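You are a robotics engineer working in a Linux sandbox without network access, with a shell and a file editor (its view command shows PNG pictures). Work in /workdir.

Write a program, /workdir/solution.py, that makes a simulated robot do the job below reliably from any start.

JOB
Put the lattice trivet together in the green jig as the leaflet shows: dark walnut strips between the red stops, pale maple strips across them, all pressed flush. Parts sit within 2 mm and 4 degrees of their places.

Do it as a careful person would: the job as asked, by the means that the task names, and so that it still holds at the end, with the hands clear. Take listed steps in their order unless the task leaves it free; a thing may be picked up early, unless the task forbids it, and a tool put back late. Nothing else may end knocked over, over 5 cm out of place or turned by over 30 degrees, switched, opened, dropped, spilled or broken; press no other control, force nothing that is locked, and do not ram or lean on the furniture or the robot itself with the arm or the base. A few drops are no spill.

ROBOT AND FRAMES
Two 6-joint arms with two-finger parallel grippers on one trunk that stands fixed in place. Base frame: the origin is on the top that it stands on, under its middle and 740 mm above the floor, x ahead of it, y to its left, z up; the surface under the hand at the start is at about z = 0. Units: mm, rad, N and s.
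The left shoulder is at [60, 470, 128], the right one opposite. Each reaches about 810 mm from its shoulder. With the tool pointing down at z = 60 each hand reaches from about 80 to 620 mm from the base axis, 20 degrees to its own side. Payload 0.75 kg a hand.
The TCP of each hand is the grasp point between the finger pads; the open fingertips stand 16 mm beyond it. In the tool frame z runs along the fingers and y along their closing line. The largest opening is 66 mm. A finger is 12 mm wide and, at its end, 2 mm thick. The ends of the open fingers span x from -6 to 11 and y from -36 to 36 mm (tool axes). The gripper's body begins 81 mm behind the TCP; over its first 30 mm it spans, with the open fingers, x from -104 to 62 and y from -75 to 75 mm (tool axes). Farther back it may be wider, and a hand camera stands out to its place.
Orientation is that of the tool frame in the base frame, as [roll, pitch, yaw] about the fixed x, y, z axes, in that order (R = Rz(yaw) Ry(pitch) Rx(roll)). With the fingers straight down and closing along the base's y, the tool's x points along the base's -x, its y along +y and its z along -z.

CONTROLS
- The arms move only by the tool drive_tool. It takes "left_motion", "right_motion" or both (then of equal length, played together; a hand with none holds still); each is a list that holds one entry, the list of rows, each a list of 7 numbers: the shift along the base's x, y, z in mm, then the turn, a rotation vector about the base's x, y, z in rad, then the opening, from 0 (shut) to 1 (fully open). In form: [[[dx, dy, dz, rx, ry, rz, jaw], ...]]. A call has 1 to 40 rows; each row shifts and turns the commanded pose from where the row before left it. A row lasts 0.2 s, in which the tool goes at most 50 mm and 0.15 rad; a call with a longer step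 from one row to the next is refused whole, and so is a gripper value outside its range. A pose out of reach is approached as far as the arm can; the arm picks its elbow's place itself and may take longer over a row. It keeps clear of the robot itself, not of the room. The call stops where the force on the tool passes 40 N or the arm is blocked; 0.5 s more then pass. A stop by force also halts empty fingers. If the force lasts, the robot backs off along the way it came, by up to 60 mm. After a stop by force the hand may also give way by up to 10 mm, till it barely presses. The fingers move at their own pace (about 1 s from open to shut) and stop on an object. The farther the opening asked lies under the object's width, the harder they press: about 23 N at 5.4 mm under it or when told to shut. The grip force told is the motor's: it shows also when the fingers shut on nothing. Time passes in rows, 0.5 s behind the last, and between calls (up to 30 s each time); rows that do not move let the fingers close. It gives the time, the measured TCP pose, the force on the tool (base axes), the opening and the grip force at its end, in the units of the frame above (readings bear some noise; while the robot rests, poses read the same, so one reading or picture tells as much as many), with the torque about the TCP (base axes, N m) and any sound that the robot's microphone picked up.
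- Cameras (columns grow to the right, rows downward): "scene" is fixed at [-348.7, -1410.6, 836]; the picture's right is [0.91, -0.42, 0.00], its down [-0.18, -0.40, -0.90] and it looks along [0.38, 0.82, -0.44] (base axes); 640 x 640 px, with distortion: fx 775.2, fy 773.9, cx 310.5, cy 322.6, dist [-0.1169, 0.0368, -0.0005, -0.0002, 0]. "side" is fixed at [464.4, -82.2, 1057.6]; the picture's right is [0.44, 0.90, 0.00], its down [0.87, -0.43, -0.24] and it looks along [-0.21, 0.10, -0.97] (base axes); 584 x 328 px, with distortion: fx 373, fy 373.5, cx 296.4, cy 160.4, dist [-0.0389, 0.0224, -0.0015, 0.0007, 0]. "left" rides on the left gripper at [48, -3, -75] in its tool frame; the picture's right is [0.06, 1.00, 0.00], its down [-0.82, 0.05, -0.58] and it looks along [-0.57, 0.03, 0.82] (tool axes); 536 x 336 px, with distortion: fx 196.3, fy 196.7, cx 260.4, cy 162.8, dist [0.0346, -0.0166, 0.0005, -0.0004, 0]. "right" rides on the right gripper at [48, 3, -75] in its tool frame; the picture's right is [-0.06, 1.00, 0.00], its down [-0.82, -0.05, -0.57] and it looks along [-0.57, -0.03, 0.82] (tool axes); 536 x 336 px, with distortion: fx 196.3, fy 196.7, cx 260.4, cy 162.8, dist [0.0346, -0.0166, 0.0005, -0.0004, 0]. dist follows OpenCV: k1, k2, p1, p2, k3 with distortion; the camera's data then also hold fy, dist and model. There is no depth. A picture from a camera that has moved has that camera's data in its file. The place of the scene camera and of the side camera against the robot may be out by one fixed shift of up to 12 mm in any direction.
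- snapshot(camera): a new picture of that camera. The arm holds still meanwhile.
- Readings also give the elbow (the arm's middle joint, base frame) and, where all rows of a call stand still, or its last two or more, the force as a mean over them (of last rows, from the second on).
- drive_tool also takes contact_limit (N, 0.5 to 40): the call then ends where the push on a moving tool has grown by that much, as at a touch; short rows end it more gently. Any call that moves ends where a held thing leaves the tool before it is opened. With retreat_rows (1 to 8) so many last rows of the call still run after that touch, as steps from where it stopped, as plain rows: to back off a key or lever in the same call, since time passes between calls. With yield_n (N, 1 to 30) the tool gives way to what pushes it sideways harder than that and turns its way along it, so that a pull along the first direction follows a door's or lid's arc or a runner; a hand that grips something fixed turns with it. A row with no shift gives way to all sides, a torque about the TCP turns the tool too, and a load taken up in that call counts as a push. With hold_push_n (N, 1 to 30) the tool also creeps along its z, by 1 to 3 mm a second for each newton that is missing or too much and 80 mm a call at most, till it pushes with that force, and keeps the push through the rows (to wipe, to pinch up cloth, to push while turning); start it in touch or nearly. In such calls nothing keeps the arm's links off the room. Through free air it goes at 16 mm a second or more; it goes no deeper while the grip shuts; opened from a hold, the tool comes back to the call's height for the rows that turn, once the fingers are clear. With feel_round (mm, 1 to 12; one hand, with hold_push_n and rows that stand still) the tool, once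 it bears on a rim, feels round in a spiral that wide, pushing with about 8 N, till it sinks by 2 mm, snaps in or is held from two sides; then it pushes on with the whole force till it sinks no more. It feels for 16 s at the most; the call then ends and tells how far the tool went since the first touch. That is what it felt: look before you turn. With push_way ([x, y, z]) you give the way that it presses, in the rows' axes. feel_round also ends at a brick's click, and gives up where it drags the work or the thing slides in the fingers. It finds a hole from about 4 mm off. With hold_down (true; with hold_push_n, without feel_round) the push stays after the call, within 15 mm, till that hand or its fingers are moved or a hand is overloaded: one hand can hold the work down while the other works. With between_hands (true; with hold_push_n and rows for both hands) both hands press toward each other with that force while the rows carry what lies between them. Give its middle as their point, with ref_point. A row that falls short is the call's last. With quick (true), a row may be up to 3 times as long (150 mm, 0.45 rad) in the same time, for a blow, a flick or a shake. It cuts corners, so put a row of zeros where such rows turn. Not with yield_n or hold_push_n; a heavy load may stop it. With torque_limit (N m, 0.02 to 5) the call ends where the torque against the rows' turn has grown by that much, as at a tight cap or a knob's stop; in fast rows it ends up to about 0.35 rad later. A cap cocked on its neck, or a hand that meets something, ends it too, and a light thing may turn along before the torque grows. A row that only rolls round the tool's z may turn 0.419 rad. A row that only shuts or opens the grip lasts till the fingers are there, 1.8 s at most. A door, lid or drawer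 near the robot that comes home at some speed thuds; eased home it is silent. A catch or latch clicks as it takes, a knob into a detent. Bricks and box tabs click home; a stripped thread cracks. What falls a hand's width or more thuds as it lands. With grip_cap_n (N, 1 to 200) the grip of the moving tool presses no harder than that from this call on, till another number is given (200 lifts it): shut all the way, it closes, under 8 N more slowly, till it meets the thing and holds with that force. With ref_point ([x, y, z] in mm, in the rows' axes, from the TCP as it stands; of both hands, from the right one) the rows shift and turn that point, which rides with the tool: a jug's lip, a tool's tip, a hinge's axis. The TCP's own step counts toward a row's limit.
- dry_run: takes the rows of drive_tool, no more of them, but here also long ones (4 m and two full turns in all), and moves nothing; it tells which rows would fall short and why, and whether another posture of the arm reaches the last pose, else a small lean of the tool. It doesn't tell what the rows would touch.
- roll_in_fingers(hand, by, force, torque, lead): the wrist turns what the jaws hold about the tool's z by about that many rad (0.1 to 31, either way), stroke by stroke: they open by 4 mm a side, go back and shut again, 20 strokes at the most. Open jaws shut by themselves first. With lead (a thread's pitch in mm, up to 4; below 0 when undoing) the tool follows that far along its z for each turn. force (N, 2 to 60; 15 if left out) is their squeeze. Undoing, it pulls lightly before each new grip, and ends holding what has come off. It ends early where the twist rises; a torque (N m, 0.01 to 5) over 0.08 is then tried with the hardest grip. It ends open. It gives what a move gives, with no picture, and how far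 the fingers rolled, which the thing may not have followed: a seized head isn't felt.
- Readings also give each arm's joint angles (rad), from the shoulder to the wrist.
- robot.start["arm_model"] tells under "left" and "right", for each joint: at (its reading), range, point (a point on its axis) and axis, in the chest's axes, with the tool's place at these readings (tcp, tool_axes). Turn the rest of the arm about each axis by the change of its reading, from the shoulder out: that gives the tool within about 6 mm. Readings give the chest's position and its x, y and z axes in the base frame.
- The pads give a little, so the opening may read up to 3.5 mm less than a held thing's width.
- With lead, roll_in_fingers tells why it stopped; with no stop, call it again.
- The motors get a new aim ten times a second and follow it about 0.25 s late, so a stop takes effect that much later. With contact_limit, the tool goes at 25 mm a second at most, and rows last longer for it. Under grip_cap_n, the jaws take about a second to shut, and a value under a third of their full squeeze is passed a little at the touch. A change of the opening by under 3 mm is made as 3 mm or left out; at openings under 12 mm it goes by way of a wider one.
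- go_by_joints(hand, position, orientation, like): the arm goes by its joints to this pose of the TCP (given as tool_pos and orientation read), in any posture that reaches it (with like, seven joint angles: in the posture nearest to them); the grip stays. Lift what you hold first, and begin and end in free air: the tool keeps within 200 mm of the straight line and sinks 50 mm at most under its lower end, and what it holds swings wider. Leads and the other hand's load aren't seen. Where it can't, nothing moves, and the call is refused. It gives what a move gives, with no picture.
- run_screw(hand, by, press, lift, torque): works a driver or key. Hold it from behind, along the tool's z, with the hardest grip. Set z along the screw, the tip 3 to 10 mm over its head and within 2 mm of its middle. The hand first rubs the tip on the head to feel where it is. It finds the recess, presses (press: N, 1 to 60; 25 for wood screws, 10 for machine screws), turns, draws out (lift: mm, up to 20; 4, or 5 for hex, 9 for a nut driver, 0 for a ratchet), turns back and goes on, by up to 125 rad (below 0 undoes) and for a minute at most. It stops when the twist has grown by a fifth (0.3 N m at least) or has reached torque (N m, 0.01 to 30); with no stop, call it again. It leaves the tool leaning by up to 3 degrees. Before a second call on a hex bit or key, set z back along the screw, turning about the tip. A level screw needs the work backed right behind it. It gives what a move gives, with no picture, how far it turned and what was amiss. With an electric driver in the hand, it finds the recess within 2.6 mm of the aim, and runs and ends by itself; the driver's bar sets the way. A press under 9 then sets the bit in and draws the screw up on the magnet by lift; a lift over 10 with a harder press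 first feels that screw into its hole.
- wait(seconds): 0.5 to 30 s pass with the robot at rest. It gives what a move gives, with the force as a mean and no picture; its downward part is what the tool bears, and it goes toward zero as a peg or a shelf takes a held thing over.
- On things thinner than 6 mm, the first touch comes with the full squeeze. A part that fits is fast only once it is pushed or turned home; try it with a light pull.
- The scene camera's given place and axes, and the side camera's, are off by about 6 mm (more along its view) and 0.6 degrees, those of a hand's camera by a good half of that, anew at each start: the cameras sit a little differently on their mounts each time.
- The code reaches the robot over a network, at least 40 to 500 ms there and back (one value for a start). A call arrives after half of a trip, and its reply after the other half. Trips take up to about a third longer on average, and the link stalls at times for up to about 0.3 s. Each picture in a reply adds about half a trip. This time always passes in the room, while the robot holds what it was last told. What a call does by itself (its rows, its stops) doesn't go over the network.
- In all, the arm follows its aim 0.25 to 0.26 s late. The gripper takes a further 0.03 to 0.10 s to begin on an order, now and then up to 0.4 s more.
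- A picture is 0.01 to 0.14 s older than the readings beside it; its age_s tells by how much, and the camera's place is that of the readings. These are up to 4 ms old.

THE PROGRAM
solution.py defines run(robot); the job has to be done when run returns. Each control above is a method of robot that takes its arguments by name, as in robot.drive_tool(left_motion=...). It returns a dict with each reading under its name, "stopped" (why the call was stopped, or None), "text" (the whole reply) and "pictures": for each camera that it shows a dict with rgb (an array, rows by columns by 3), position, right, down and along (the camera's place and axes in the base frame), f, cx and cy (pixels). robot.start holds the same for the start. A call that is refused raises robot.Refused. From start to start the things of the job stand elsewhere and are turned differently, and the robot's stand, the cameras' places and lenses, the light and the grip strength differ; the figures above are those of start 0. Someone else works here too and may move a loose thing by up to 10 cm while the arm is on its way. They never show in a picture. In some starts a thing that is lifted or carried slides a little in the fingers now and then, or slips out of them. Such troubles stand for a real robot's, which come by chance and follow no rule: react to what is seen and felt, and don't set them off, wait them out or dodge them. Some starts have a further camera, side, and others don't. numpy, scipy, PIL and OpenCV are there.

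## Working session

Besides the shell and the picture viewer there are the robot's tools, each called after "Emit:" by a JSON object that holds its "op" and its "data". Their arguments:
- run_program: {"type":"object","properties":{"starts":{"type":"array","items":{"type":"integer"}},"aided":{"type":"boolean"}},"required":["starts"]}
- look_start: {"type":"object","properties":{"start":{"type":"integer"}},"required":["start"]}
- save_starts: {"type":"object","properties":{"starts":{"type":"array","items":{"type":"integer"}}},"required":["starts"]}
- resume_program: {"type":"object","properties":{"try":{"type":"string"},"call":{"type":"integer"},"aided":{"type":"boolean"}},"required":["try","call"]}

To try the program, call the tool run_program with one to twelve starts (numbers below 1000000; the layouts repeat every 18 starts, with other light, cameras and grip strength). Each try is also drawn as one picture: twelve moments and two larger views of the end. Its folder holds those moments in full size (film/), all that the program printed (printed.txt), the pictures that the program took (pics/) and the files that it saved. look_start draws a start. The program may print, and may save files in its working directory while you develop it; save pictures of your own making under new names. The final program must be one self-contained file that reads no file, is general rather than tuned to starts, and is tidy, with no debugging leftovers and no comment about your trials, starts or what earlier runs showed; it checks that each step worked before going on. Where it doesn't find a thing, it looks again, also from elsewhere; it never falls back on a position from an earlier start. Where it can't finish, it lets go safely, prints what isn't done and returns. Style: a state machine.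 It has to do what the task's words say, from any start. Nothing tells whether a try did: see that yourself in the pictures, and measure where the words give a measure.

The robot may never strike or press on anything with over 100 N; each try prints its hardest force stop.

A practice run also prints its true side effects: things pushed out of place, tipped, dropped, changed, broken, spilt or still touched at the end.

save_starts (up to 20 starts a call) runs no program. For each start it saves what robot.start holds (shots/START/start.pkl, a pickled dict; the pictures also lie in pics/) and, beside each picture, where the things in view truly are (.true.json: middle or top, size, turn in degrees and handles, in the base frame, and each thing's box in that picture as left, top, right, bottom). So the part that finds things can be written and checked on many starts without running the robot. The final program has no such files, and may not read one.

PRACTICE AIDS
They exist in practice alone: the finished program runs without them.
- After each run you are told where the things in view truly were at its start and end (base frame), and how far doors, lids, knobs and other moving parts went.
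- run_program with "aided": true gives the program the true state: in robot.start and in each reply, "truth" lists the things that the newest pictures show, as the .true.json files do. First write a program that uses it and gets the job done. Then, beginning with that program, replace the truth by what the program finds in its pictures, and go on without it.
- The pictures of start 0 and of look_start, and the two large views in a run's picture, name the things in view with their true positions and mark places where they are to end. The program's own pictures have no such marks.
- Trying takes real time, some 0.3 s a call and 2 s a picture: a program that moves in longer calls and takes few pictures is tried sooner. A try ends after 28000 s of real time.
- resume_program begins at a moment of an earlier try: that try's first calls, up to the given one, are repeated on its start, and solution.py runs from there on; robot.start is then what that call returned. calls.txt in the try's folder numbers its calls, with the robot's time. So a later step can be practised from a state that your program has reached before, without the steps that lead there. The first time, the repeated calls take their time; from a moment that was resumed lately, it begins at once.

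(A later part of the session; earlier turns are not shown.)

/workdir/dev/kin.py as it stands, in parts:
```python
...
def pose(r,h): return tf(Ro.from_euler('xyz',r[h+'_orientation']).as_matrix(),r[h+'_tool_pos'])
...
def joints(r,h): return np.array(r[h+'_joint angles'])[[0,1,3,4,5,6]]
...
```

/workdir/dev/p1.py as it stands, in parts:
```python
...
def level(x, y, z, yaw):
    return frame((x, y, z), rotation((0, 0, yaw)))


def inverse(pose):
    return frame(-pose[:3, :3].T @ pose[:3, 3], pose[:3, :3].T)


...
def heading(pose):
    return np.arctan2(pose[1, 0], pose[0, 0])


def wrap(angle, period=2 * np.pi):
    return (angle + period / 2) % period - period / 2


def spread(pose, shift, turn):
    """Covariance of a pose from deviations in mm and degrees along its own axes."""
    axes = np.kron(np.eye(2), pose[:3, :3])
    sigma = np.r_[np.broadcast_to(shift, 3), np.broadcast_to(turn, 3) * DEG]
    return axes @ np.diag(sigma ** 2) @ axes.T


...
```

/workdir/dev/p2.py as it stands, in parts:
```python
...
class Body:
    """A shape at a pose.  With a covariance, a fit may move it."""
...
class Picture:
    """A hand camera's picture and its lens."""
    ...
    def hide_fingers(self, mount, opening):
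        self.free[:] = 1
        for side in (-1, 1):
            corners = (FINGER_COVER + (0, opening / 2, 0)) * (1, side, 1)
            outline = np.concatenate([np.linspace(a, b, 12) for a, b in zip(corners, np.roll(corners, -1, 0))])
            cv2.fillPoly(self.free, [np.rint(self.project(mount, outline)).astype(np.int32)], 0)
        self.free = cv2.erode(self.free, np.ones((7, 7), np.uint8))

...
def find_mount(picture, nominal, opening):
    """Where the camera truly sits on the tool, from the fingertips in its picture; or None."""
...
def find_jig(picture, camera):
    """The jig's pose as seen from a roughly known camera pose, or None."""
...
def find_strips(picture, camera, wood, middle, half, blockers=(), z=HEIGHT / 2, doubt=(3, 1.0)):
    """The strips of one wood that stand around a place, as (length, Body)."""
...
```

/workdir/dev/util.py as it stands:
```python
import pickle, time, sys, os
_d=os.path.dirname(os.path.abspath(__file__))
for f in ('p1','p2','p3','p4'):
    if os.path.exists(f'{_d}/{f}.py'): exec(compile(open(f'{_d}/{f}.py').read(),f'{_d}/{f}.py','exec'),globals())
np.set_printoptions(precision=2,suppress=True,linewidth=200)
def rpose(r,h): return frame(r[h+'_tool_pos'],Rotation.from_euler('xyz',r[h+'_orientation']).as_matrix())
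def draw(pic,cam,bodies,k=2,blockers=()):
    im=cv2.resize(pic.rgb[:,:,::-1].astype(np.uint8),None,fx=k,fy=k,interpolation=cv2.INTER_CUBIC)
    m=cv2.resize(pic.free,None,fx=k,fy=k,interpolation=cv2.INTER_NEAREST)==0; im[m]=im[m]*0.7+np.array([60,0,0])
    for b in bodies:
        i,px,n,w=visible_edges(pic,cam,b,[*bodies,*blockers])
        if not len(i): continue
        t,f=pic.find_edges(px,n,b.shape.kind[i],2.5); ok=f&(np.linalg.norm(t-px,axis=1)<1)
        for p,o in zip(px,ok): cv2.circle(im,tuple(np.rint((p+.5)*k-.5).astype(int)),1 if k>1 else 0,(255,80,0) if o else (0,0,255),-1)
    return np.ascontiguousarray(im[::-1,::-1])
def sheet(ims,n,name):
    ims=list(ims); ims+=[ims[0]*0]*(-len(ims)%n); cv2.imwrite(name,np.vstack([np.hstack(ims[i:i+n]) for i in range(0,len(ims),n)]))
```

View /workdir/tmp/m20.png

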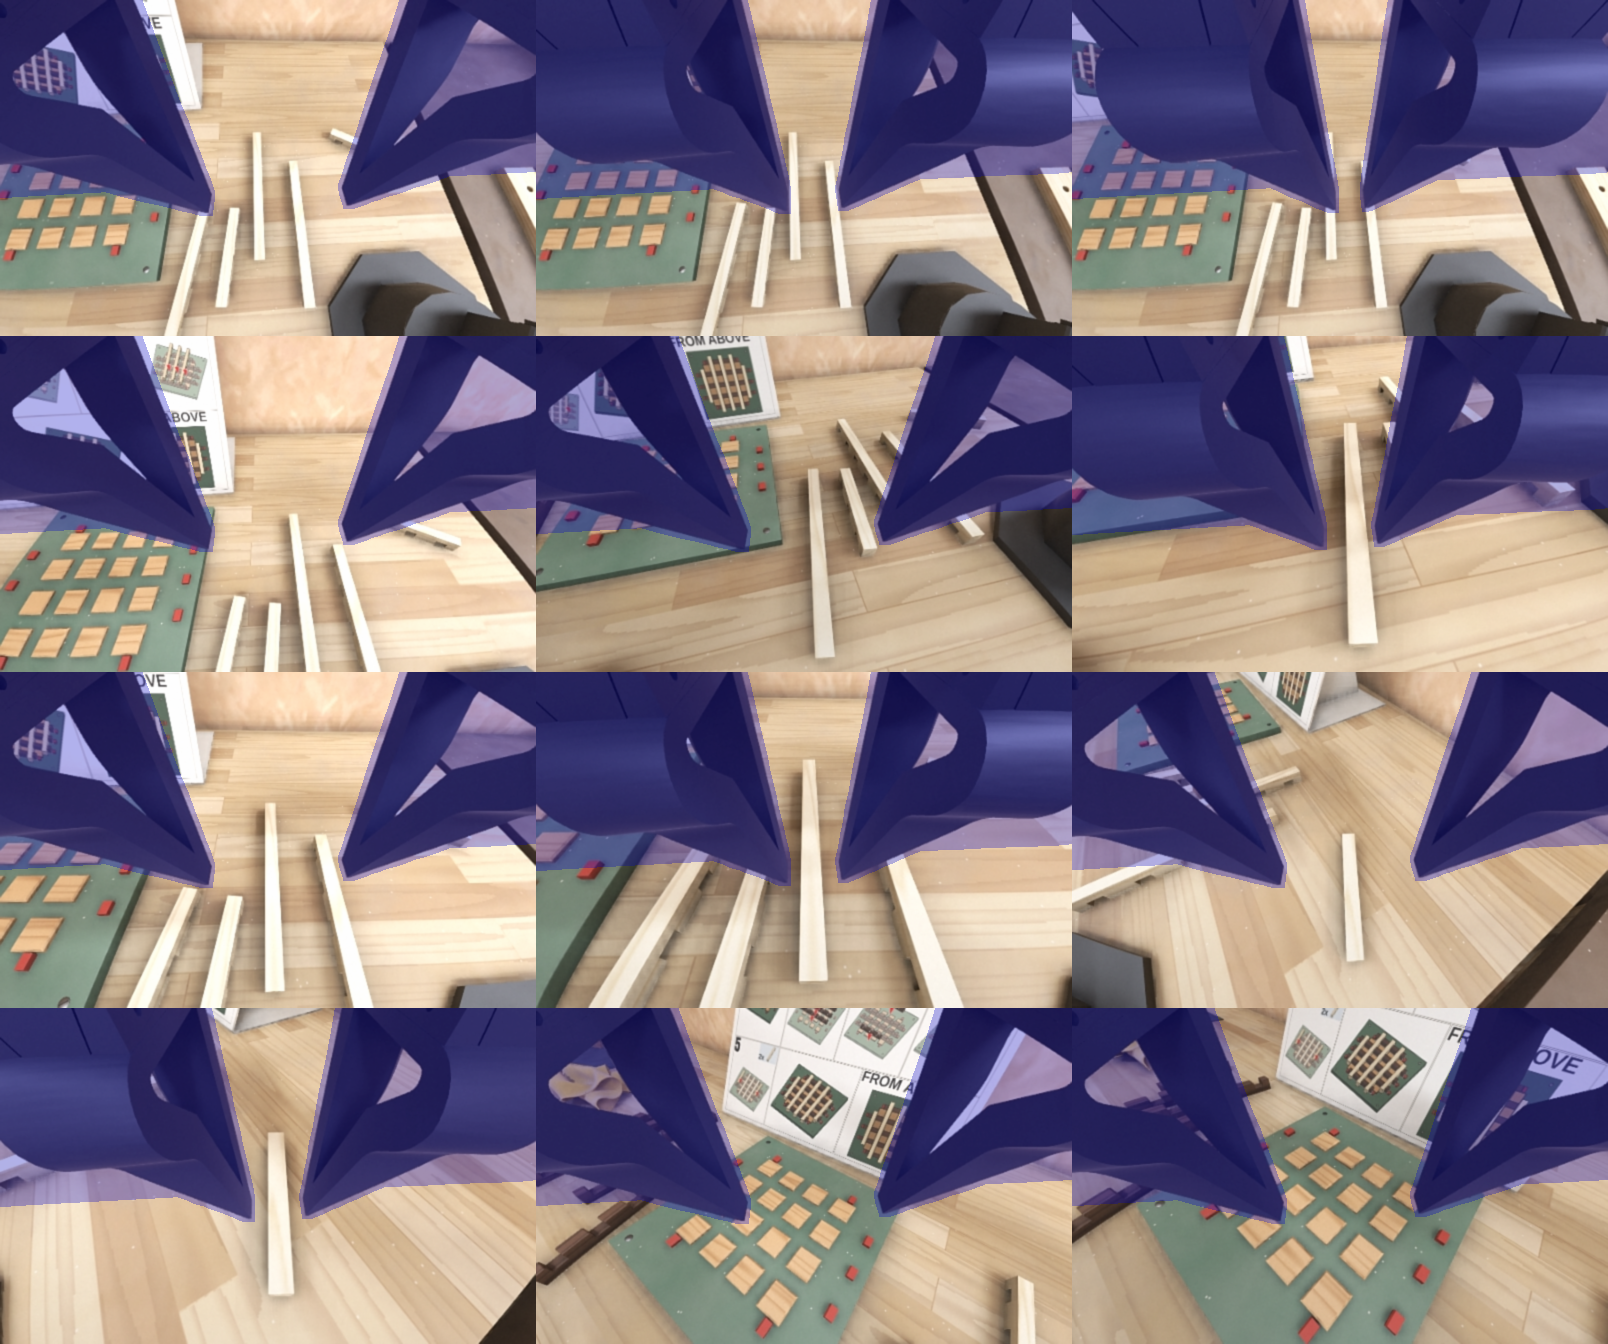

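```bash
cd /workdir/dev; cat > t3.py <<'E'
from util import *
for s in map(int,sys.argv[1:]):
    log=pickle.load(open(f'../runs/005_start{s}/log.pkl','rb'))
    st=log[0][1]; ims=[]; mount={}
    th=list({(t['name'],tuple(t['centre'])):t for t in st['truth'] if 'strip' in t['name']}.values())
    for h in('left','right'):
        p=Picture(st['pictures'][h]); mount[h]=find_mount(p,inverse(rpose(st,h))@p.read_pose,st[h+'_width'])
    cnt={'left':0,'right':0}
    for e in log:
        if e[0]!='snap': continue
        _,h,r,sn=e; cnt[h]+=1
        if cnt[h] in(2,3) or cnt[h]>10: continue
        p=Picture(sn['pictures'][h]); p.hide_fingers(mount[h],r[h+'_width']); cam=rpose(r,h)@mount[h]
        wood=WALNUT if h=='left' else MAPLE
        t=time.time(); T=rpose(r,h)
        f=find_strips(p,cam,wood,T[:3,3]-40*T[:3,0],280 if T[2,3]>150 else 160,doubt=(10,3))
        print(s,h,cnt[h],T[:3,3],round(time.time()-t,2))
        for n,b in f:
            c=min(th,key=lambda t:np.linalg.norm(np.array(t['centre'])-b.pose[:3,3]))
            print('    ',n,c['size'][0],b.pose[:3,3]-c['centre'],round(wrap(heading(b.pose)/DEG-c['yaw'],180),1),'pitch',round(b.pose[2,0]/DEG,1),round(b.support,2),b.shown,b.ends,np.sqrt(np.diag(b.cov))[:3])
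        ims.append(draw(p,cam,[b for _,b in f],k=1))
    sheet(ims,4,f'../tmp/m{s}.png')
E
python t3.py 20 22
```

```text
20 right 1 [ 192.9 -290.4  236.6] 0.25
     208.0 208.0 [-14.32  11.12  -1.03] 0.5 pitch -1.6 1.0 176 (True, True) [0.94 0.31 1.92]
     208.0 208.0 [-14.22  10.98  -0.02] -0.2 pitch -2.4 1.0 176 (True, True) [0.43 0.29 4.07]
     208.0 208.0 [34.7   4.01  6.01] -0.6 pitch -0.9 0.91 128 (False, False) [7.87 3.06 7.28]
     124.0 124.0 [-14.59  11.78   5.31] -1.0 pitch -0.4 1.0 108 (True, True) [0.37 0.39 1.72]
     208.0 208.0 [89.02 20.4   6.98] 1.4 pitch -2.4 0.64 98 (True, True) [0.65 1.57 3.01]
     124.0 208.0 [-39.36 -13.22   5.06] -0.9 pitch -3.2 0.81 108 (True, True) [0.8  0.19 4.42]
20 right 4 [ 221.1 -242.9  209.6] 0.27
     208.0 208.0 [-22.48   5.03   0.66] -0.4 pitch -2.1 1.0 161 (False, True) [4.83 0.85 6.47]
     208.0 208.0 [19.16  6.85  0.51] 0.8 pitch -1.3 0.85 149 (False, True) [4.19 2.16 6.2 ]
     208.0 208.0 [-16.94   7.79   0.74] -1.3 pitch 0.9 1.0 60 (False, True) [1.45 1.37 7.48]
     208.0 208.0 [-28.01 -42.75   1.86] 2.9 pitch 0.3 1.0 54 (False, True) [1.22 0.4  7.83]
     124.0 208.0 [21.54 21.55 18.32] 7.1 pitch 1.2 0.76 57 (False, True) [1.37 2.13 6.77]
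20 right 5 [  81.1 -173.1  129.3] 0.11
     208.0 208.0 [-12.51  -5.37  -2.45] -1.0 pitch -2.8 1.0 176 (True, True) [0.22 0.15 1.8 ]
     124.0 124.0 [-20.21  -4.11   0.15] -0.7 pitch -0.9 0.92 108 (True, True) [2.26 1.67 3.89]
     208.0 208.0 [-53.08   1.77   6.85] 1.5 pitch 0.6 1.0 126 (False, True) [6.4  2.68 4.04]
     208.0 208.0 [-116.98   -7.08   38.69] -80.2 pitch 8.4 0.88 113 (False, True) [0.18 2.32 2.48]
20 right 6 [  80.6 -172.9   67.7] 0.08
     208.0 208.0 [-6.99 -6.52 -0.94] -1.9 pitch -2.8 1.0 176 (True, True) [0.17 0.12 0.86]
     208.0 124.0 [-148.18  -72.47   37.44] -85.6 pitch -3.5 0.89 53 (False, False) [0.28 7.98 1.97]
20 right 7 [ 204.  -279.6  128.3] 0.18
     208.0 208.0 [-11.22   1.46  -2.2 ] -1.6 pitch -3.3 1.0 176 (True, True) [0.24 0.1  1.81]
     208.0 208.0 [-15.64   4.05   1.01] -0.4 pitch -1.2 1.0 129 (False, True) [4.22 1.5  4.47]
     208.0 124.0 [27.59 46.17  2.7 ] -5.1 pitch -3.4 0.92 92 (False, True) [4.36 1.65 4.42]
     208.0 208.0 [-21.02 -43.11   4.05] 1.3 pitch 0.0 1.0 67 (False, True) [1.85 1.04 4.96]
20 right 8 [ 203.1 -280.4   67.9] 0.3
     208.0 208.0 [-6.74 -1.99 -1.33] -2.3 pitch -2.9 1.0 176 (True, True) [0.18 0.09 0.87]
     208.0 208.0 [39.38  0.93  0.61] -0.1 pitch 0.1 0.98 65 (False, False) [7.94 1.91 3.66]
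     208.0 208.0 [-2.64 67.48  7.65] -14.0 pitch -0.3 0.88 63 (False, False) [7.64 3.43 3.44]
     208.0 124.0 [38.32 -5.62  4.75] -3.5 pitch -0.4 0.87 82 (False, True) [5.11 0.56 2.5 ]
20 right 9 [ 324.8 -486.   126.4] 0.05
     124.0 124.0 [0.47 9.38 1.06] -1.3 pitch 2.6 1.0 108 (True, True) [0.33 0.52 2.22]
20 right 10 [ 327.3 -487.3   68.4] 0.05
     124.0 124.0 [0.98 4.49 1.45] -1.8 pitch 2.4 1.0 108 (True, True) [0.2  0.29 1.11]
20 left 1 [188.5 251.9 230.5] 0.19
     208.0 208.0 [-1.89 -5.23  1.13] -0.9 pitch -0.7 0.67 223 (True, True) [0.55 0.16 4.26]
     208.0 208.0 [-0.9  -5.05 -2.34] -0.4 pitch -0.1 0.83 230 (True, True) [0.48 0.28 2.43]
     208.0 208.0 [-2.61 -4.17  2.68] -0.5 pitch -0.1 0.86 163 (True, True) [0.43 0.46 1.07]
     124.0 124.0 [-1.31 -4.8  -1.04] -0.3 pitch -0.5 0.87 146 (True, True) [0.45 0.56 2.99]
     124.0 124.0 [ 0.47 -5.98 -2.94] -0.3 pitch -1.1 0.85 143 (True, True) [2.07 1.11 5.02]
20 left 4 [219.5 202.3 201.4] 0.23
     208.0 208.0 [-3.36 -4.89  4.84] -0.1 pitch -4.7 0.73 227 (True, True) [0.24 0.27 1.41]
     208.0 208.0 [ 0.71 -2.16 -6.26] 0.1 pitch -1.9 0.82 200 (False, True) [0.41 0.81 2.58]
     208.0 208.0 [-0.78 -4.19 -6.46] -0.8 pitch -1.6 0.91 145 (False, True) [0.43 0.73 3.1 ]
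     208.0 124.0 [-45.    -3.56  -1.12] -0.3 pitch -1.4 0.65 123 (False, True) [1.02 0.19 4.67]
20 left 5 [128.  128.9 127.7] 0.16
     208.0 208.0 [-3.19 -3.24  2.77] -0.6 pitch -2.5 0.73 223 (True, True) [0.17 0.09 1.05]
     124.0 124.0 [-2.91 -4.19  0.48] 0.0 pitch -1.4 0.81 141 (True, True) [1.18 0.86 2.07]
     208.0 208.0 [-5.03 -6.22  1.25] -0.3 pitch -1.3 0.81 161 (False, True) [3.2  1.97 3.12]
     124.0 208.0 [-43.87  -3.29  -1.24] -0.4 pitch -0.3 0.92 53 (True, False) [0.67 2.06 2.42]
     124.0 208.0 [-13.52  32.4    2.94] 5.7 pitch -3.0 0.85 72 (False, True) [3.83 3.   3.55]
20 left 6 [127.6 127.7  64.5] 0.09
     208.0 208.0 [11.72 -0.47  0.5 ] -0.4 pitch -0.9 0.74 223 (True, False) [0.18 0.09 0.32]
20 left 7 [212.8 243.9 124.3] 0.16
     208.0 208.0 [12.38 -4.8   2.04] -0.6 pitch -1.9 0.71 223 (True, True) [0.29 0.1  0.69]
     208.0 208.0 [ 2.48 -3.33 -1.89] 0.2 pitch -1.5 0.82 185 (False, True) [0.37 0.34 1.73]
     208.0 124.0 [-39.24  -5.4   -3.86] -0.2 pitch -0.9 0.86 136 (False, True) [0.23 0.52 1.84]
20 left 8 [212.  244.3  65.2] 0.16
     208.0 208.0 [13.01 -3.85  1.  ] -0.6 pitch -0.3 0.62 206 (False, False) [0.37 0.12 0.45]
20 left 9 [278.3 322.5 119.8] 0.14
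     124.0 124.0 [-0.56 -2.8   6.24] -0.3 pitch -6.8 0.82 141 (True, True) [0.28 0.09 1.23]
     208.0 208.0 [  7.18 -40.04   1.14] -4.6 pitch 0.5 0.85 105 (False, False) [0.34 0.75 1.9 ]
     208.0 208.0 [-5.05 38.08 -3.73] 3.5 pitch -1.1 0.69 136 (False, False) [0.69 0.54 3.11]
20 left 10 [282.  320.4  64.6] 0.13
     124.0 124.0 [ 0.05 -2.28  4.89] -0.2 pitch -4.3 0.74 141 (True, True) [0.18 0.07 0.81]
22 right 1 [ 295.9 -435.1  231.8] 0.18
     208.0 208.0 [  5.03 -12.78   1.92] 0.2 pitch 0.2 1.0 176 (True, True) [1.19 0.24 4.79]
     208.0 208.0 [  5.23 -12.23   3.5 ] -0.4 pitch 0.2 0.99 168 (True, True) [0.9  1.22 4.13]
     208.0 208.0 [  5.23 -12.39  -6.75] 0.8 pitch 0.8 0.96 162 (True, True) [0.96 0.64 1.5 ]
     124.0 124.0 [  3.64 -12.59   1.26] -0.2 pitch 0.4 1.0 108 (True, True) [2.08 0.7  5.26]
     208.0 124.0 [125.74 143.05  -3.81] -87.3 pitch -0.5 0.95 66 (False, False) [4.16 2.9  5.15]
22 right 4 [ 324.5 -387.5  201.6] 0.29
     208.0 208.0 [ 5.83 -8.73  4.7 ] 0.3 pitch 0.3 1.0 176 (True, True) [0.74 0.81 3.57]
     208.0 208.0 [ 4.46 -9.7  -0.15] 1.3 pitch -0.0 1.0 128 (False, True) [3.82 0.93 6.78]
     124.0 124.0 [ 5.83 -8.36  1.14] -0.1 pitch 1.3 1.0 108 (True, True) [1.93 0.16 4.76]
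     208.0 208.0 [ 6.44 -8.18  6.41] -0.3 pitch 0.1 0.99 124 (True, True) [0.43 1.54 2.87]
     208.0 124.0 [ 50.39 -20.9    1.92] 0.5 pitch 1.2 1.0 89 (True, False) [1.14 4.25 4.52]
     208.0 124.0 [244.51 106.79  -7.54] 17.4 pitch -1.3 0.85 176 (True, False) [6.24 1.99 6.57]
     208.0 124.0 [120.87 151.17   4.03] -84.3 pitch -2.0 0.98 74 (False, True) [4.27 1.76 4.69]
     208.0 124.0 [231.59 125.74 -12.43] 19.8 pitch 2.4 0.94 158 (False, True) [6.94 2.38 5.44]
     124.0 124.0 [234.73  81.82  -9.02] 15.0 pitch -0.4 0.85 108 (True, False) [6.36 1.66 6.05]
     208.0 124.0 [227.23 144.85  -8.97] 22.4 pitch 2.5 0.91 157 (False, True) [6.8  2.71 5.37]
     124.0 208.0 [49.54  5.84 10.91] 11.3 pitch 0.6 0.74 108 (True, False) [0.87 1.44 5.45]
     124.0 208.0 [-101.84  -22.73   -3.07] 89.5 pitch -3.5 0.85 98 (False, False) [0.34 3.37 6.8 ]
22 right 5 [ 246.4 -316.   123.4] 0.1
     208.0 208.0 [ 6.14 -1.68  1.  ] 1.4 pitch 2.6 1.0 176 (True, True) [0.35 0.14 1.9 ]
     208.0 124.0 [46.68 -3.39  7.34] -0.1 pitch 0.3 0.77 176 (True, False) [4.68 1.84 4.09]
     208.0 208.0 [-31.45  -2.71   6.29] 0.9 pitch 1.8 0.91 104 (True, False) [2.18 3.04 4.05]
22 right 6 [ 246.2 -315.7   64.2] 0.08
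     208.0 208.0 [7.64 0.55 0.11] 1.8 pitch 1.9 0.95 176 (False, True) [5.96 1.02 2.49]
     208.0 124.0 [-37.91   6.62   5.11] 1.0 pitch 2.1 1.0 89 (False, True) [6.56 2.12 3.66]
22 right 7 [ 325.6 -433.2  121.2] 0.16
     208.0 208.0 [ 2.15 -5.81  1.36] 0.9 pitch 0.7 1.0 176 (True, True) [0.43 0.13 1.92]
     208.0 208.0 [ 3.29 -5.39  3.07] 0.3 pitch 0.3 1.0 146 (True, True) [0.28 0.85 1.68]
     124.0 124.0 [ 1.52 -5.02 -1.78] 0.4 pitch 1.4 0.99 108 (True, True) [1.66 0.83 3.2 ]
     208.0 208.0 [ 6.38 -9.06 -2.65] 1.7 pitch 1.0 0.98 77 (False, True) [3.85 1.97 4.28]
     208.0 208.0 [-19.9  -84.77  -1.02] -78.1 pitch -7.7 0.68 166 (False, False) [0.23 2.14 4.51]
22 right 8 [ 330.8 -433.4   64.8] 0.23
     208.0 208.0 [ 5.54 -2.12 -0.03] 1.4 pitch 0.5 0.95 176 (False, True) [6.04 0.16 2.56]
     208.0 208.0 [ 6.15 -1.59  2.74] 0.3 pitch -0.3 0.92 77 (False, True) [6.   0.92 2.58]
     208.0 208.0 [-61.85   2.29  -1.37] 4.9 pitch -2.2 0.94 60 (False, False) [1.56 2.45 3.02]
22 right 9 [ 338.  -610.9  119.7] 0.13
     124.0 124.0 [-2.6  -7.34 -0.41] 1.1 pitch -0.1 1.0 108 (True, True) [0.44 0.2  2.06]
     208.0 208.0 [-117.06  -34.18   -3.59] 0.7 pitch -1.2 0.99 75 (False, False) [7.72 2.67 4.3 ]
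     208.0 208.0 [ -55.66 -128.4    -5.76] 15.3 pitch -1.3 0.73 46 (False, False) [1.6  3.61 4.16]
22 right 10 [ 341.4 -613.    63.4] 0.1
     124.0 124.0 [-1.51 -4.27  0.43] 1.6 pitch 0.2 1.0 108 (True, True) [0.23 0.12 0.99]
     208.0 124.0 [-97.09  66.37  25.61] 17.0 pitch 2.1 0.69 42 (False, False) [7.68 2.09 2.16]
22 left 1 [293.8 105.9 234.5] 0.19
     208.0 208.0 [3.65 7.75 1.5 ] -0.2 pitch -1.4 0.61 211 (True, True) [0.46 0.17 4.07]
     208.0 208.0 [4.3  7.23 0.26] -0.2 pitch -0.6 0.83 229 (True, True) [0.51 0.42 3.66]
     124.0 124.0 [ 2.57  7.06 -1.11] -1.6 pitch -2.0 0.84 143 (True, True) [1.52 0.87 4.42]
     124.0 124.0 [ 4.26  8.27 -0.61] -0.5 pitch 1.2 0.86 146 (True, True) [0.38 0.51 2.07]
     124.0 208.0 [-38.34   5.7   -0.21] -0.6 pitch 1.8 0.92 99 (True, False) [0.51 1.63 4.69]
22 left 4 [324.1  55.  203.4] 0.26
     208.0 208.0 [5.86 5.74 1.9 ] 0.3 pitch -1.6 0.7 229 (True, True) [0.23 0.46 2.24]
     208.0 208.0 [ 8.71  5.25 -8.03] -1.3 pitch -1.2 0.88 184 (False, True) [0.4  0.49 2.44]
     208.0 208.0 [5.14 5.86 0.83] -0.2 pitch 0.7 0.9 224 (True, True) [0.19 0.41 1.31]
     124.0 124.0 [3.67 5.48 1.88] -1.3 pitch -3.4 0.9 147 (True, True) [1.31 0.21 3.67]
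     208.0 124.0 [-36.7    9.94  -2.23] -0.5 pitch 1.0 0.92 73 (False, True) [0.36 1.7  3.73]
22 left 5 [257.8 -11.  128.4] 0.16
     208.0 208.0 [-49.4   -1.56  -0.52] -1.1 pitch -0.2 0.63 178 (False, True) [0.6  0.14 3.39]
     124.0 124.0 [3.59 1.48 3.7 ] -1.0 pitch 0.0 0.75 139 (True, True) [3.03 0.98 3.49]
     208.0 208.0 [5.55 2.86 3.58] -0.2 pitch 0.6 0.78 139 (True, True) [0.64 0.95 1.53]
     208.0 208.0 [6.7  3.5  2.87] -0.7 pitch 1.3 0.88 96 (True, True) [0.78 1.26 1.6 ]
22 left 6 [258.4 -11.5  67.2] 0.13
     208.0 208.0 [ 4.45  1.76 -0.04] -1.2 pitch 0.6 0.69 223 (True, True) [0.23 0.1  1.19]
22 left 7 [287.6  99.1 121.7] 0.16
     208.0 208.0 [18.47  2.34  1.7 ] -0.3 pitch 0.1 0.72 233 (True, False) [0.37 0.11 0.78]
     208.0 208.0 [5.   2.37 2.7 ] -0.2 pitch -0.2 0.76 223 (True, True) [0.35 0.25 1.3 ]
     124.0 124.0 [2.22 2.45 1.76] -1.6 pitch -0.7 0.81 123 (True, True) [2.14 0.96 2.99]
22 left 8 [286.6 100.3  69.3] 0.12
22 left 9 [225.  171.3 125.6] 0.15
     124.0 124.0 [4.58 2.86 3.64] -0.7 pitch -5.2 0.88 141 (True, True) [0.31 0.09 1.42]
     208.0 208.0 [ 2.94  2.3  -0.14] -0.7 pitch 0.1 0.83 196 (True, True) [1.17 0.61 1.76]
     208.0 208.0 [60.79  0.9  -0.36] -1.2 pitch 0.3 0.63 214 (False, False) [4.1  0.71 3.25]
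22 left 10 [224.4 172.6  70.4] 0.13
     124.0 124.0 [2.64 2.59 4.62] -1.0 pitch -4.1 0.76 141 (True, True) [0.21 0.07 0.82]
```

View /workdir/tmp/m22.png

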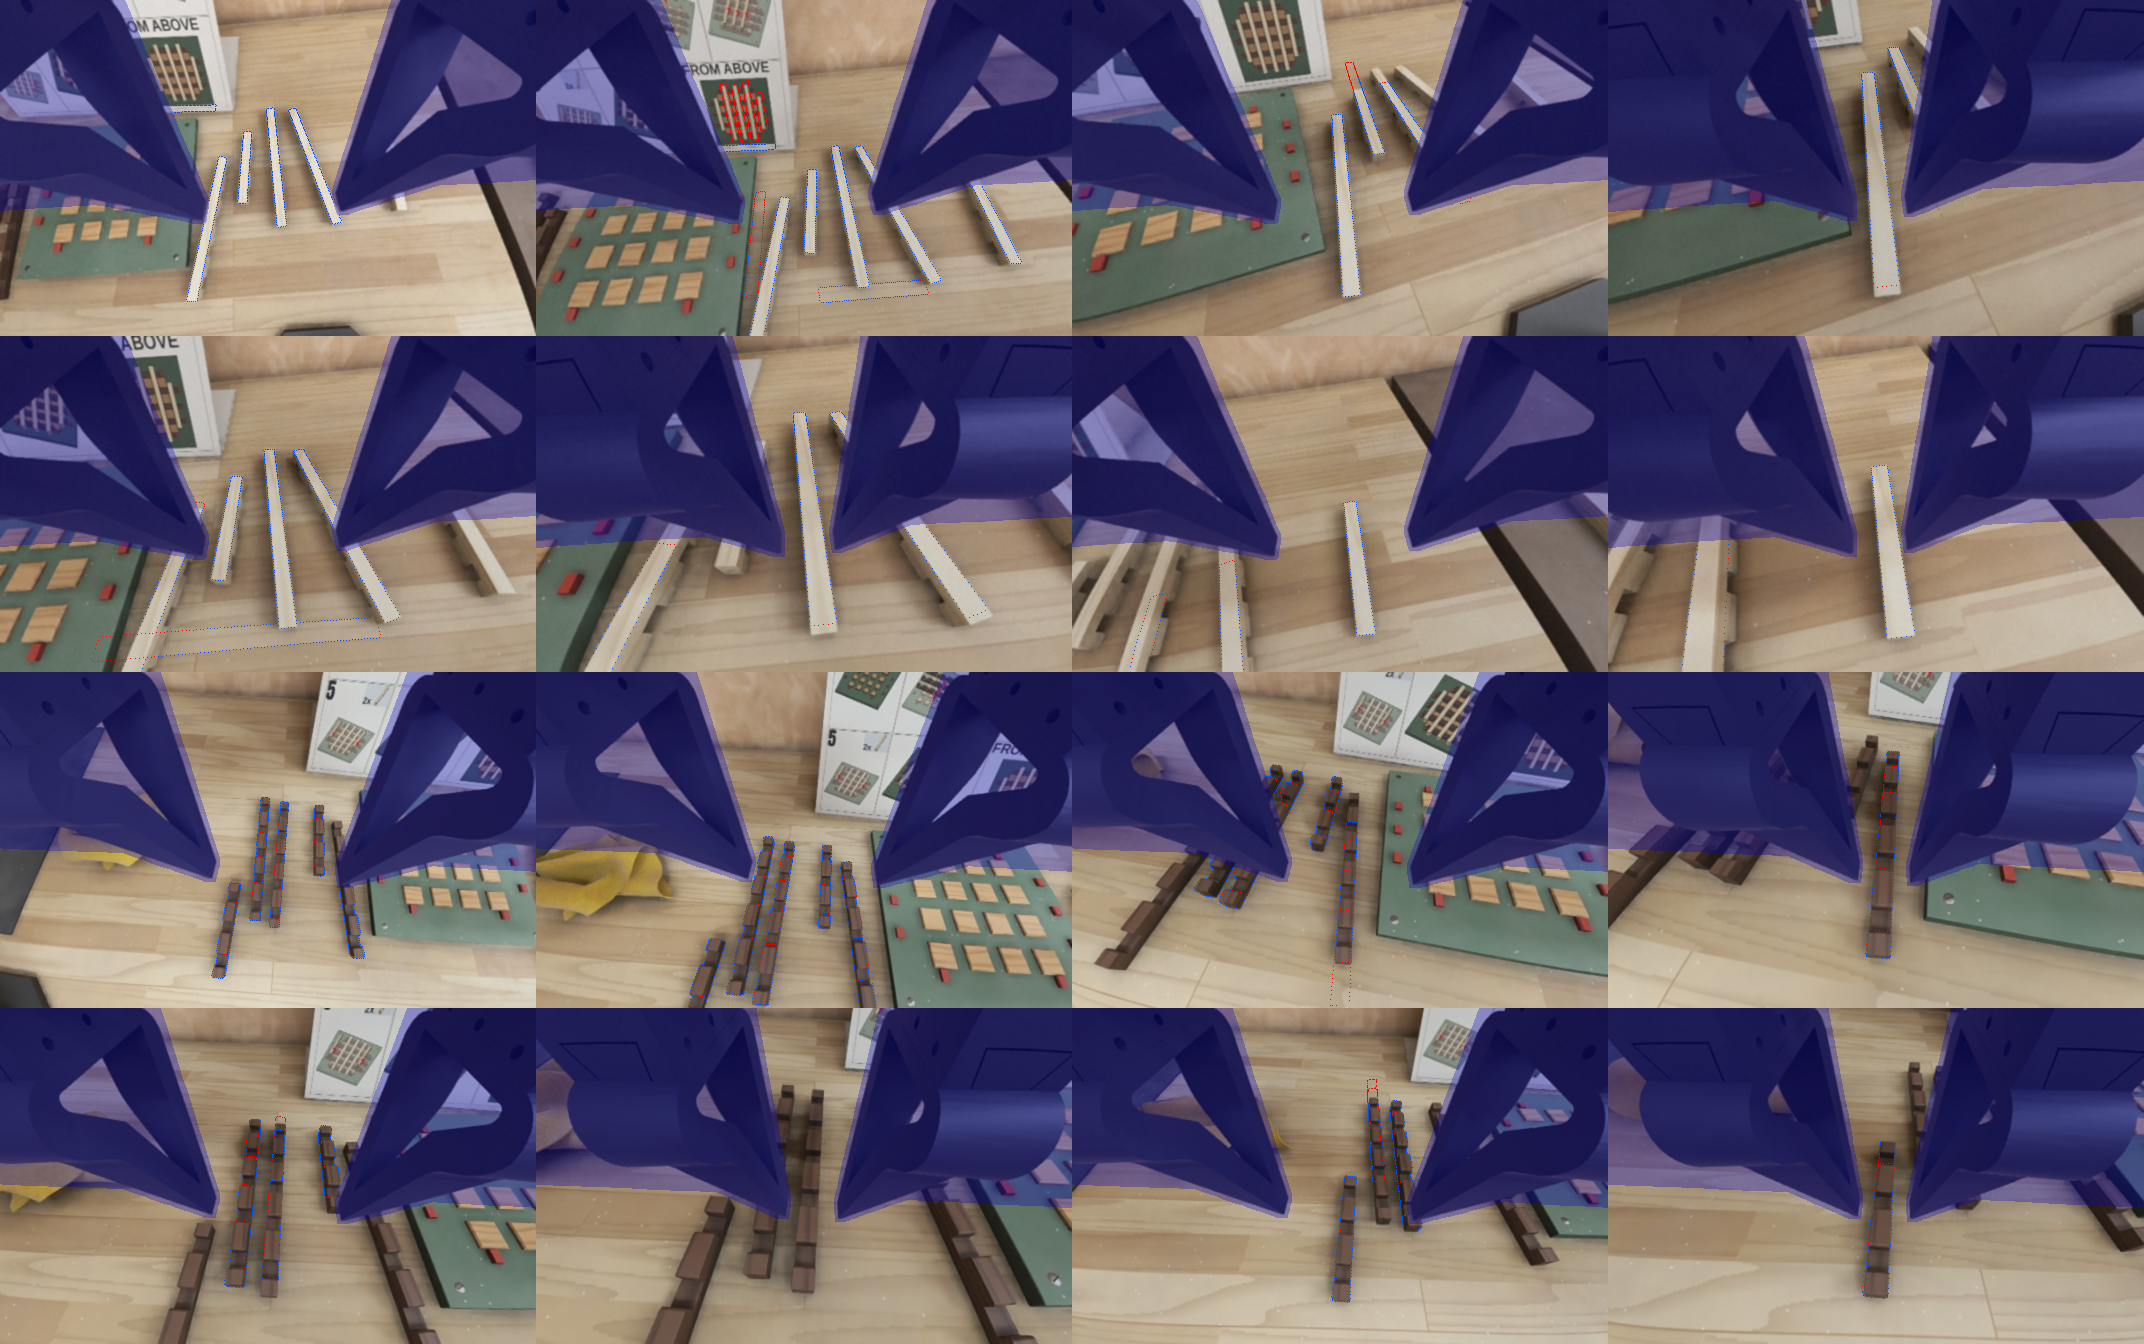

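```bash
cd /workdir/dev; cat > t4.py <<'E'
from util import *
import kin
out={}
for s in (20,22,26,29):
    log=pickle.load(open(f'../runs/005_start{s}/log.pkl','rb'))
    st=log[0][1]; mount={}
    for h in('left','right'):
        p=Picture(st['pictures'][h]); mount[h]=find_mount(p,inverse(rpose(st,h))@p.read_pose,st[h+'_width'])
    cnt={'left':0,'right':0}; obs={'left':[],'right':[]}
    for e in log:
        if e[0]!='snap': continue
        _,h,r,sn=e; cnt[h]+=1
        p=Picture(sn['pictures'][h]); p.hide_fingers(mount[h],r[h+'_width']); nom=inverse(rpose(r,h))@p.read_pose; cam=rpose(r,h)@mount[h]
        J=find_jig(p,cam)
        if J is None: continue
        if abs(wrap(heading(J)))>1.6: J=J@HALF_TURN
        b=Body(JIG,level(0,0,12,0)); c=b.pose@inverse(J)@cam
        c,cov=fit(p,c,spread(c,20,10),[b],(3,2.5,2.5))
        obs[h].append(dict(i=cnt[h],q=kin.joints(r,h),T=rpose(r,h),cam=c,cov=cov,J=J,nom=nom))
        print(s,h,cnt[h],rpose(r,h)[:3,3],J[:3,3],Rotation.from_matrix(J[:3,:3]).as_rotvec(degrees=True),b.shown,round(b.support,2),np.sqrt(np.diag(cov))*[1,1,1,57,57,57])
    out[s]=dict(obs=obs,mount=mount,start={k:v for k,v in st.items() if k!='pictures'})
pickle.dump(out,open('jigobs.pkl','wb'))
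E
python t4.py | cut -c1-170 | head -75
```

```text
20 right 1 [ 192.9 -290.4  236.6] [257.36  -9.97  26.83] [ 2.39  2.82 -0.09] 463 0.98 [1.21 0.51 1.57 0.18 0.21 0.06]
20 right 2 [ 192.1 -291.6  236.4] [256.39 -10.88  25.95] [ 2.42  3.04 -0.22] 495 0.98 [1.21 0.49 1.39 0.16 0.2  0.06]
20 right 3 [ 191.9 -291.8  236.6] [256.25 -10.93  25.9 ] [ 2.37  3.05 -0.2 ] 494 0.98 [1.21 0.49 1.39 0.16 0.2  0.06]
20 right 4 [ 221.1 -242.9  209.6] [254.84 -15.34  19.56] [ 2.1   3.69 -0.44] 770 0.98 [0.54 0.31 0.5  0.08 0.09 0.05]
20 right 5 [  81.1 -173.1  129.3] [260.01 -29.18   5.49] [ 0.05  4.04 -1.28] 385 0.97 [0.51 0.68 0.8  0.13 0.12 0.08]
20 right 11 [232.2 -98.5 165.7] [259.09 -21.26  14.93] [ 1.03  3.86 -0.59] 919 0.98 [0.27 0.29 0.22 0.07 0.06 0.03]
20 right 12 [232.6 -75.8 119.3] [262.9  -22.5   14.78] [ 1.01  3.71 -1.11] 861 0.99 [0.18 0.18 0.12 0.06 0.05 0.02]
20 right 13 [ 208.2 -105.9  139.7] [261.93 -21.47  14.47] [ 1.13  3.73 -1.11] 950 0.98 [0.24 0.19 0.21 0.05 0.06 0.03]
20 right 14 [182.7 -93.2 148.6] [260.84 -24.38  11.02] [ 0.51  3.7  -1.08] 947 0.98 [0.26 0.29 0.25 0.07 0.07 0.04]
20 right 15 [ 201.2 -152.6  165.9] [261.74 -18.93  16.59] [ 1.56  3.41 -1.11] 918 0.96 [0.44 0.26 0.37 0.06 0.09 0.04]
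20 right 16 [219.    6.3  87. ] [264.54 -21.95  13.56] [ 1.59  3.6  -0.67] 782 0.98 [0.09 0.11 0.07 0.03 0.03 0.02]
20 right 17 [ 90.5 -17.7 105.4] [259.92 -28.14   4.14] [ 0.25  4.15 -1.14] 978 0.98 [0.26 0.38 0.33 0.06 0.07 0.06]
20 right 18 [ 222.4 -155.2  153.2] [263.04 -18.79  17.71] [ 1.64  3.3  -1.15] 1008 0.97 [0.37 0.24 0.3  0.06 0.08 0.04]
20 right 19 [ 126.6 -123.7   87.5] [266.21 -29.99   8.15] [ 0.05  3.35 -1.94] 863 0.96 [0.22 0.21 0.29 0.06 0.06 0.05]
20 right 20 [ 228.5 -148.2   86.3] [267.17 -22.84  16.59] [ 1.46  3.31 -1.6 ] 754 0.98 [0.21 0.13 0.13 0.04 0.06 0.03]
20 right 21 [ 228.3 -147.6   86. ] [266.64 -22.52  15.93] [ 1.41  3.49 -1.61] 753 0.98 [0.21 0.13 0.13 0.04 0.06 0.03]
20 right 22 [ 228.4 -147.3   86.1] [266.6  -22.46  15.88] [ 1.39  3.5  -1.61] 753 0.97 [0.21 0.13 0.13 0.04 0.06 0.03]
20 right 23 [ 228.5 -147.1   86.2] [266.59 -22.47  15.86] [ 1.37  3.5  -1.61] 752 0.98 [0.21 0.13 0.13 0.04 0.06 0.03]
20 left 1 [188.5 251.9 230.5] [265.49 -24.84  18.62] [-0.83  0.34 -0.68] 431 0.9 [1.42 0.63 1.75 0.21 0.25 0.08]
20 left 2 [188.1 250.2 231.3] [265.14 -25.91  19.62] [-0.7   0.37 -0.58] 475 0.91 [1.41 0.59 1.52 0.18 0.24 0.08]
20 left 3 [187.9 249.7 231.6] [265.36 -25.83  19.47] [-0.63  0.31 -0.53] 482 0.91 [1.41 0.58 1.51 0.18 0.24 0.08]
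20 left 4 [219.5 202.3 201.4] [264.32 -24.6   15.16] [-0.92  0.43 -0.62] 701 0.98 [0.57 0.35 0.58 0.09 0.09 0.05]
20 left 5 [128.  128.9 127.7] [265.1  -23.95  14.81] [-0.68  1.02 -0.68] 432 0.98 [0.42 0.38 0.56 0.11 0.1  0.06]
20 left 11 [249.1  -0.2  78. ] [267.69 -21.85  13.69] [-0.53  0.6  -0.6 ] 760 0.98 [0.08 0.08 0.06 0.03 0.03 0.02]
20 left 12 [205.6  77.7 130.8] [267.72 -24.11  16.54] [-0.42  0.35 -0.68] 936 0.97 [0.21 0.19 0.22 0.06 0.05 0.04]
20 left 13 [152.9 -31.1 111.2] [266.92 -23.31  12.46] [-0.43  0.57 -0.79] 966 0.98 [0.14 0.24 0.13 0.05 0.04 0.03]
20 left 14 [237.8 -22.1 138.9] [270.03 -22.52  13.31] [-0.89  0.27 -0.84] 886 0.99 [0.17 0.19 0.1  0.05 0.05 0.03]
20 left 15 [265.5  92.9 101.6] [268.57 -23.47  15.73] [-0.94  0.16 -0.46] 949 0.95 [0.22 0.12 0.13 0.03 0.05 0.03]
20 left 16 [180.3  -4.3 140. ] [266.92 -24.33  13.39] [-0.66  0.62 -0.9 ] 955 0.98 [0.19 0.26 0.15 0.06 0.05 0.03]
20 left 17 [118.5  18.8 126.1] [263.8  -24.51  10.94] [-0.18  1.13 -0.7 ] 919 0.98 [0.23 0.39 0.23 0.07 0.05 0.05]
20 left 18 [218.3  15.3 113.8] [267.83 -22.09  13.23] [-0.45  0.6  -0.74] 848 0.98 [0.12 0.13 0.1  0.03 0.04 0.03]
20 left 19 [178.3  25.9  97.7] [267.7  -24.08  14.03] [-0.75  0.48 -0.66] 767 0.98 [0.14 0.17 0.12 0.04 0.04 0.03]
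20 left 20 [255.5 138.1  86.4] [268.04 -22.69  16.27] [-0.88  0.32 -0.57] 958 0.95 [0.26 0.17 0.22 0.04 0.05 0.05]
20 left 21 [255.2 138.4  86.4] [267.44 -22.68  16.31] [-0.89  0.29 -0.69] 961 0.93 [0.26 0.17 0.22 0.04 0.05 0.05]
20 left 22 [255.3 138.6  86.3] [267.57 -22.68  16.22] [-0.88  0.3  -0.73] 961 0.94 [0.26 0.17 0.22 0.04 0.05 0.05]
20 left 23 [255.2 138.8  86.4] [267.5  -22.85  16.23] [-0.91  0.27 -0.71] 962 0.93 [0.26 0.17 0.22 0.04 0.05 0.05]
22 right 1 [ 295.9 -435.1  231.8] [ 375.03 -183.27    1.1 ] [-2.97 -1.12  0.13] 457 0.97 [1.27 0.54 1.34 0.12 0.2  0.07]
22 right 2 [ 295.4 -436.1  231.7] [ 374.46 -184.53    2.32] [-3.2  -1.18  0.21] 451 0.97 [1.45 0.48 1.33 0.13 0.26 0.07]
22 right 3 [ 295.  -436.1  231.7] [ 374.45 -184.62    2.3 ] [-3.28 -1.11  0.22] 448 0.96 [1.55 0.49 1.36 0.13 0.28 0.07]
22 right 4 [ 324.5 -387.5  201.6] [ 374.85 -179.11    4.93] [-2.36 -1.26  0.52] 706 0.98 [0.61 0.29 0.58 0.08 0.1  0.05]
22 right 5 [ 246.4 -316.   123.4] [ 373.79 -171.22   12.86] [-1.79 -1.47  1.14] 448 0.97 [0.35 0.36 0.53 0.11 0.09 0.05]
22 right 11 [ 202.7 -249.2   88.2] [ 370.24 -161.46   20.04] [-0.37 -1.81  1.55] 793 0.98 [0.29 0.37 0.32 0.08 0.06 0.06]
22 right 12 [ 314.7 -186.1   90.2] [ 374.96 -168.59   13.08] [-1.11 -2.22  1.02] 814 0.99 [0.14 0.13 0.09 0.04 0.05 0.02]
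22 right 13 [ 254.1 -215.3   96.8] [ 372.86 -165.37   16.47] [-1.02 -2.06  1.47] 859 0.99 [0.16 0.22 0.17 0.05 0.04 0.03]
22 right 14 [ 282.3 -299.9  163.6] [ 376.48 -174.84   10.73] [-2.06 -1.83  0.25] 976 0.97 [0.42 0.32 0.44 0.08 0.09 0.05]
22 right 15 [ 379.9 -312.2  143.8] [ 372.72 -175.61    5.79] [-2.09 -1.61  0.48] 1051 0.96 [0.39 0.21 0.25 0.05 0.07 0.04]
22 right 16 [ 272.  -221.8  138.2] [ 376.84 -168.58   15.29] [-1.18 -2.12  0.87] 913 0.98 [0.27 0.31 0.23 0.07 0.07 0.04]
22 right 17 [ 264.  -289.4   90.2] [ 372.04 -169.13   13.19] [-1.55 -1.77  1.14] 901 0.97 [0.22 0.18 0.26 0.05 0.06 0.04]
22 right 18 [ 301.5 -149.7  131.6] [ 376.   -168.83   14.55] [-0.98 -2.05  0.75] 907 0.98 [0.18 0.25 0.13 0.06 0.05 0.03]
22 right 19 [ 305.7 -192.9  137.2] [ 376.52 -169.24   13.91] [-1.3  -1.95  0.66] 911 0.98 [0.23 0.2  0.16 0.05 0.06 0.03]
22 right 20 [ 318.4 -296.8   99.6] [ 371.97 -172.34    9.87] [-1.96 -1.47  1.06] 862 0.96 [0.24 0.18 0.21 0.06 0.06 0.04]
22 right 21 [ 317.6 -296.6   99.2] [ 371.07 -171.7     9.93] [-1.75 -1.38  1.12] 863 0.96 [0.24 0.17 0.21 0.06 0.06 0.04]
22 right 22 [ 317.5 -296.7   99.1] [ 371.04 -171.76    9.95] [-1.75 -1.37  1.15] 863 0.96 [0.24 0.18 0.21 0.06 0.06 0.04]
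22 right 23 [ 317.4 -296.7   99.1] [ 370.93 -171.8     9.7 ] [-1.85 -1.32  1.14] 861 0.97 [0.24 0.18 0.21 0.06 0.06 0.04]
22 left 1 [293.8 105.9 234.5] [ 371.32 -162.47    3.94] [ 1.82 -0.09 -0.66] 441 0.91 [1.68 0.6  1.47 0.15 0.28 0.07]
22 left 2 [293.7 104.1 235.2] [ 372.1  -163.44    5.24] [ 1.86 -0.21 -0.57] 458 0.89 [1.79 0.56 1.51 0.16 0.3  0.07]
22 left 3 [294.  103.9 235.2] [ 372.21 -163.48    5.04] [ 1.81 -0.07 -0.49] 457 0.9 [1.79 0.56 1.54 0.16 0.3  0.07]
22 left 4 [324.1  55.  203.4] [ 374.04 -165.61    3.97] [ 1.18 -0.86 -0.42] 713 0.97 [0.67 0.37 0.67 0.1  0.11 0.06]
22 left 5 [257.8 -11.  128.4] [ 373.23 -167.33    9.2 ] [ 1.46 -0.87 -0.69] 492 0.97 [0.39 0.35 0.61 0.11 0.09 0.05]
22 left 11 [251.6 -29.9 135.1] [ 374.39 -166.93    9.51] [ 1.38 -1.08 -0.22] 976 0.96 [0.39 0.32 0.5  0.08 0.08 0.06]
22 left 12 [247.4 -83.7  84.4] [ 372.62 -168.3    10.81] [ 1.41 -0.98 -0.53] 819 0.96 [0.2  0.2  0.26 0.06 0.06 0.04]
22 left 13 [315.2 -64.1  99.8] [ 372.92 -167.45    9.16] [ 1.44 -0.75 -0.59] 827 0.95 [0.24 0.2  0.2  0.06 0.07 0.04]
22 left 14 [283.1 -77.7  92.9] [ 373.71 -167.37   10.38] [ 1.43 -0.79 -0.5 ] 888 0.97 [0.21 0.18 0.21 0.06 0.06 0.04]
22 left 15 [359.6  15.2  97.2] [ 371.76 -166.62    7.77] [ 1.33 -0.62 -0.32] 937 0.95 [0.38 0.22 0.34 0.06 0.07 0.06]
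22 left 16 [232.6 -17.  112.7] [ 372.75 -169.45    8.98] [ 1.42 -1.29 -0.65] 962 0.97 [0.4  0.34 0.51 0.07 0.08 0.07]
22 left 17 [359.   10.4 159.9] [ 372.39 -164.98    6.47] [ 1.38 -0.55 -0.32] 1009 0.96 [0.61 0.33 0.42 0.07 0.1  0.07]
22 left 18 [303.6  22.5  80. ] [ 367.98 -167.43    7.47] [ 1.43 -0.4  -1.54] 949 0.95 [0.45 0.35 0.43 0.07 0.07 0.08]
22 left 19 [309.2 -72.7 131.8] [ 372.99 -166.29    8.16] [ 1.44 -0.69 -0.58] 859 0.97 [0.23 0.18 0.2  0.05 0.05 0.04]
22 left 20 [340.8 -50.3  83.4] [ 371.77 -167.95    7.52] [ 1.48 -0.68 -0.7 ] 929 0.94 [0.23 0.14 0.16 0.04 0.05 0.04]
22 left 21 [340.9 -50.3  83.4] [ 371.71 -167.74    7.59] [ 1.46 -0.66 -0.74] 929 0.94 [0.23 0.14 0.16 0.04 0.05 0.04]
22 left 22 [341.  -50.4  83.4] [ 371.89 -168.06    7.53] [ 1.52 -0.78 -0.71] 930 0.94 [0.23 0.14 0.16 0.04 0.05 0.04]
22 left 23 [341.1 -50.4  83.3] [ 371.87 -167.07    7.86] [ 1.41 -0.67 -0.79] 930 0.94 [0.23 0.14 0.15 0.04 0.05 0.04]
26 right 1 [ 298.9 -232.   233.4] [388.29  30.79  18.12] [ 0.36 -0.01 -3.35] 336 0.97 [1.99 0.58 1.7  0.18 0.35 0.07]
26 right 2 [ 296.5 -232.9  232.2] [386.    30.1   17.23] [ 0.15 -0.02 -3.25] 343 0.97 [2.77 0.58 1.73 0.19 0.5  0.07]
26 right 3 [ 296.2 -233.2  232.4] [386.15  29.66  17.68] [ 0.05 -0.04 -3.23] 342 0.96 [2.77 0.57 1.75 0.19 0.5  0.07]
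```

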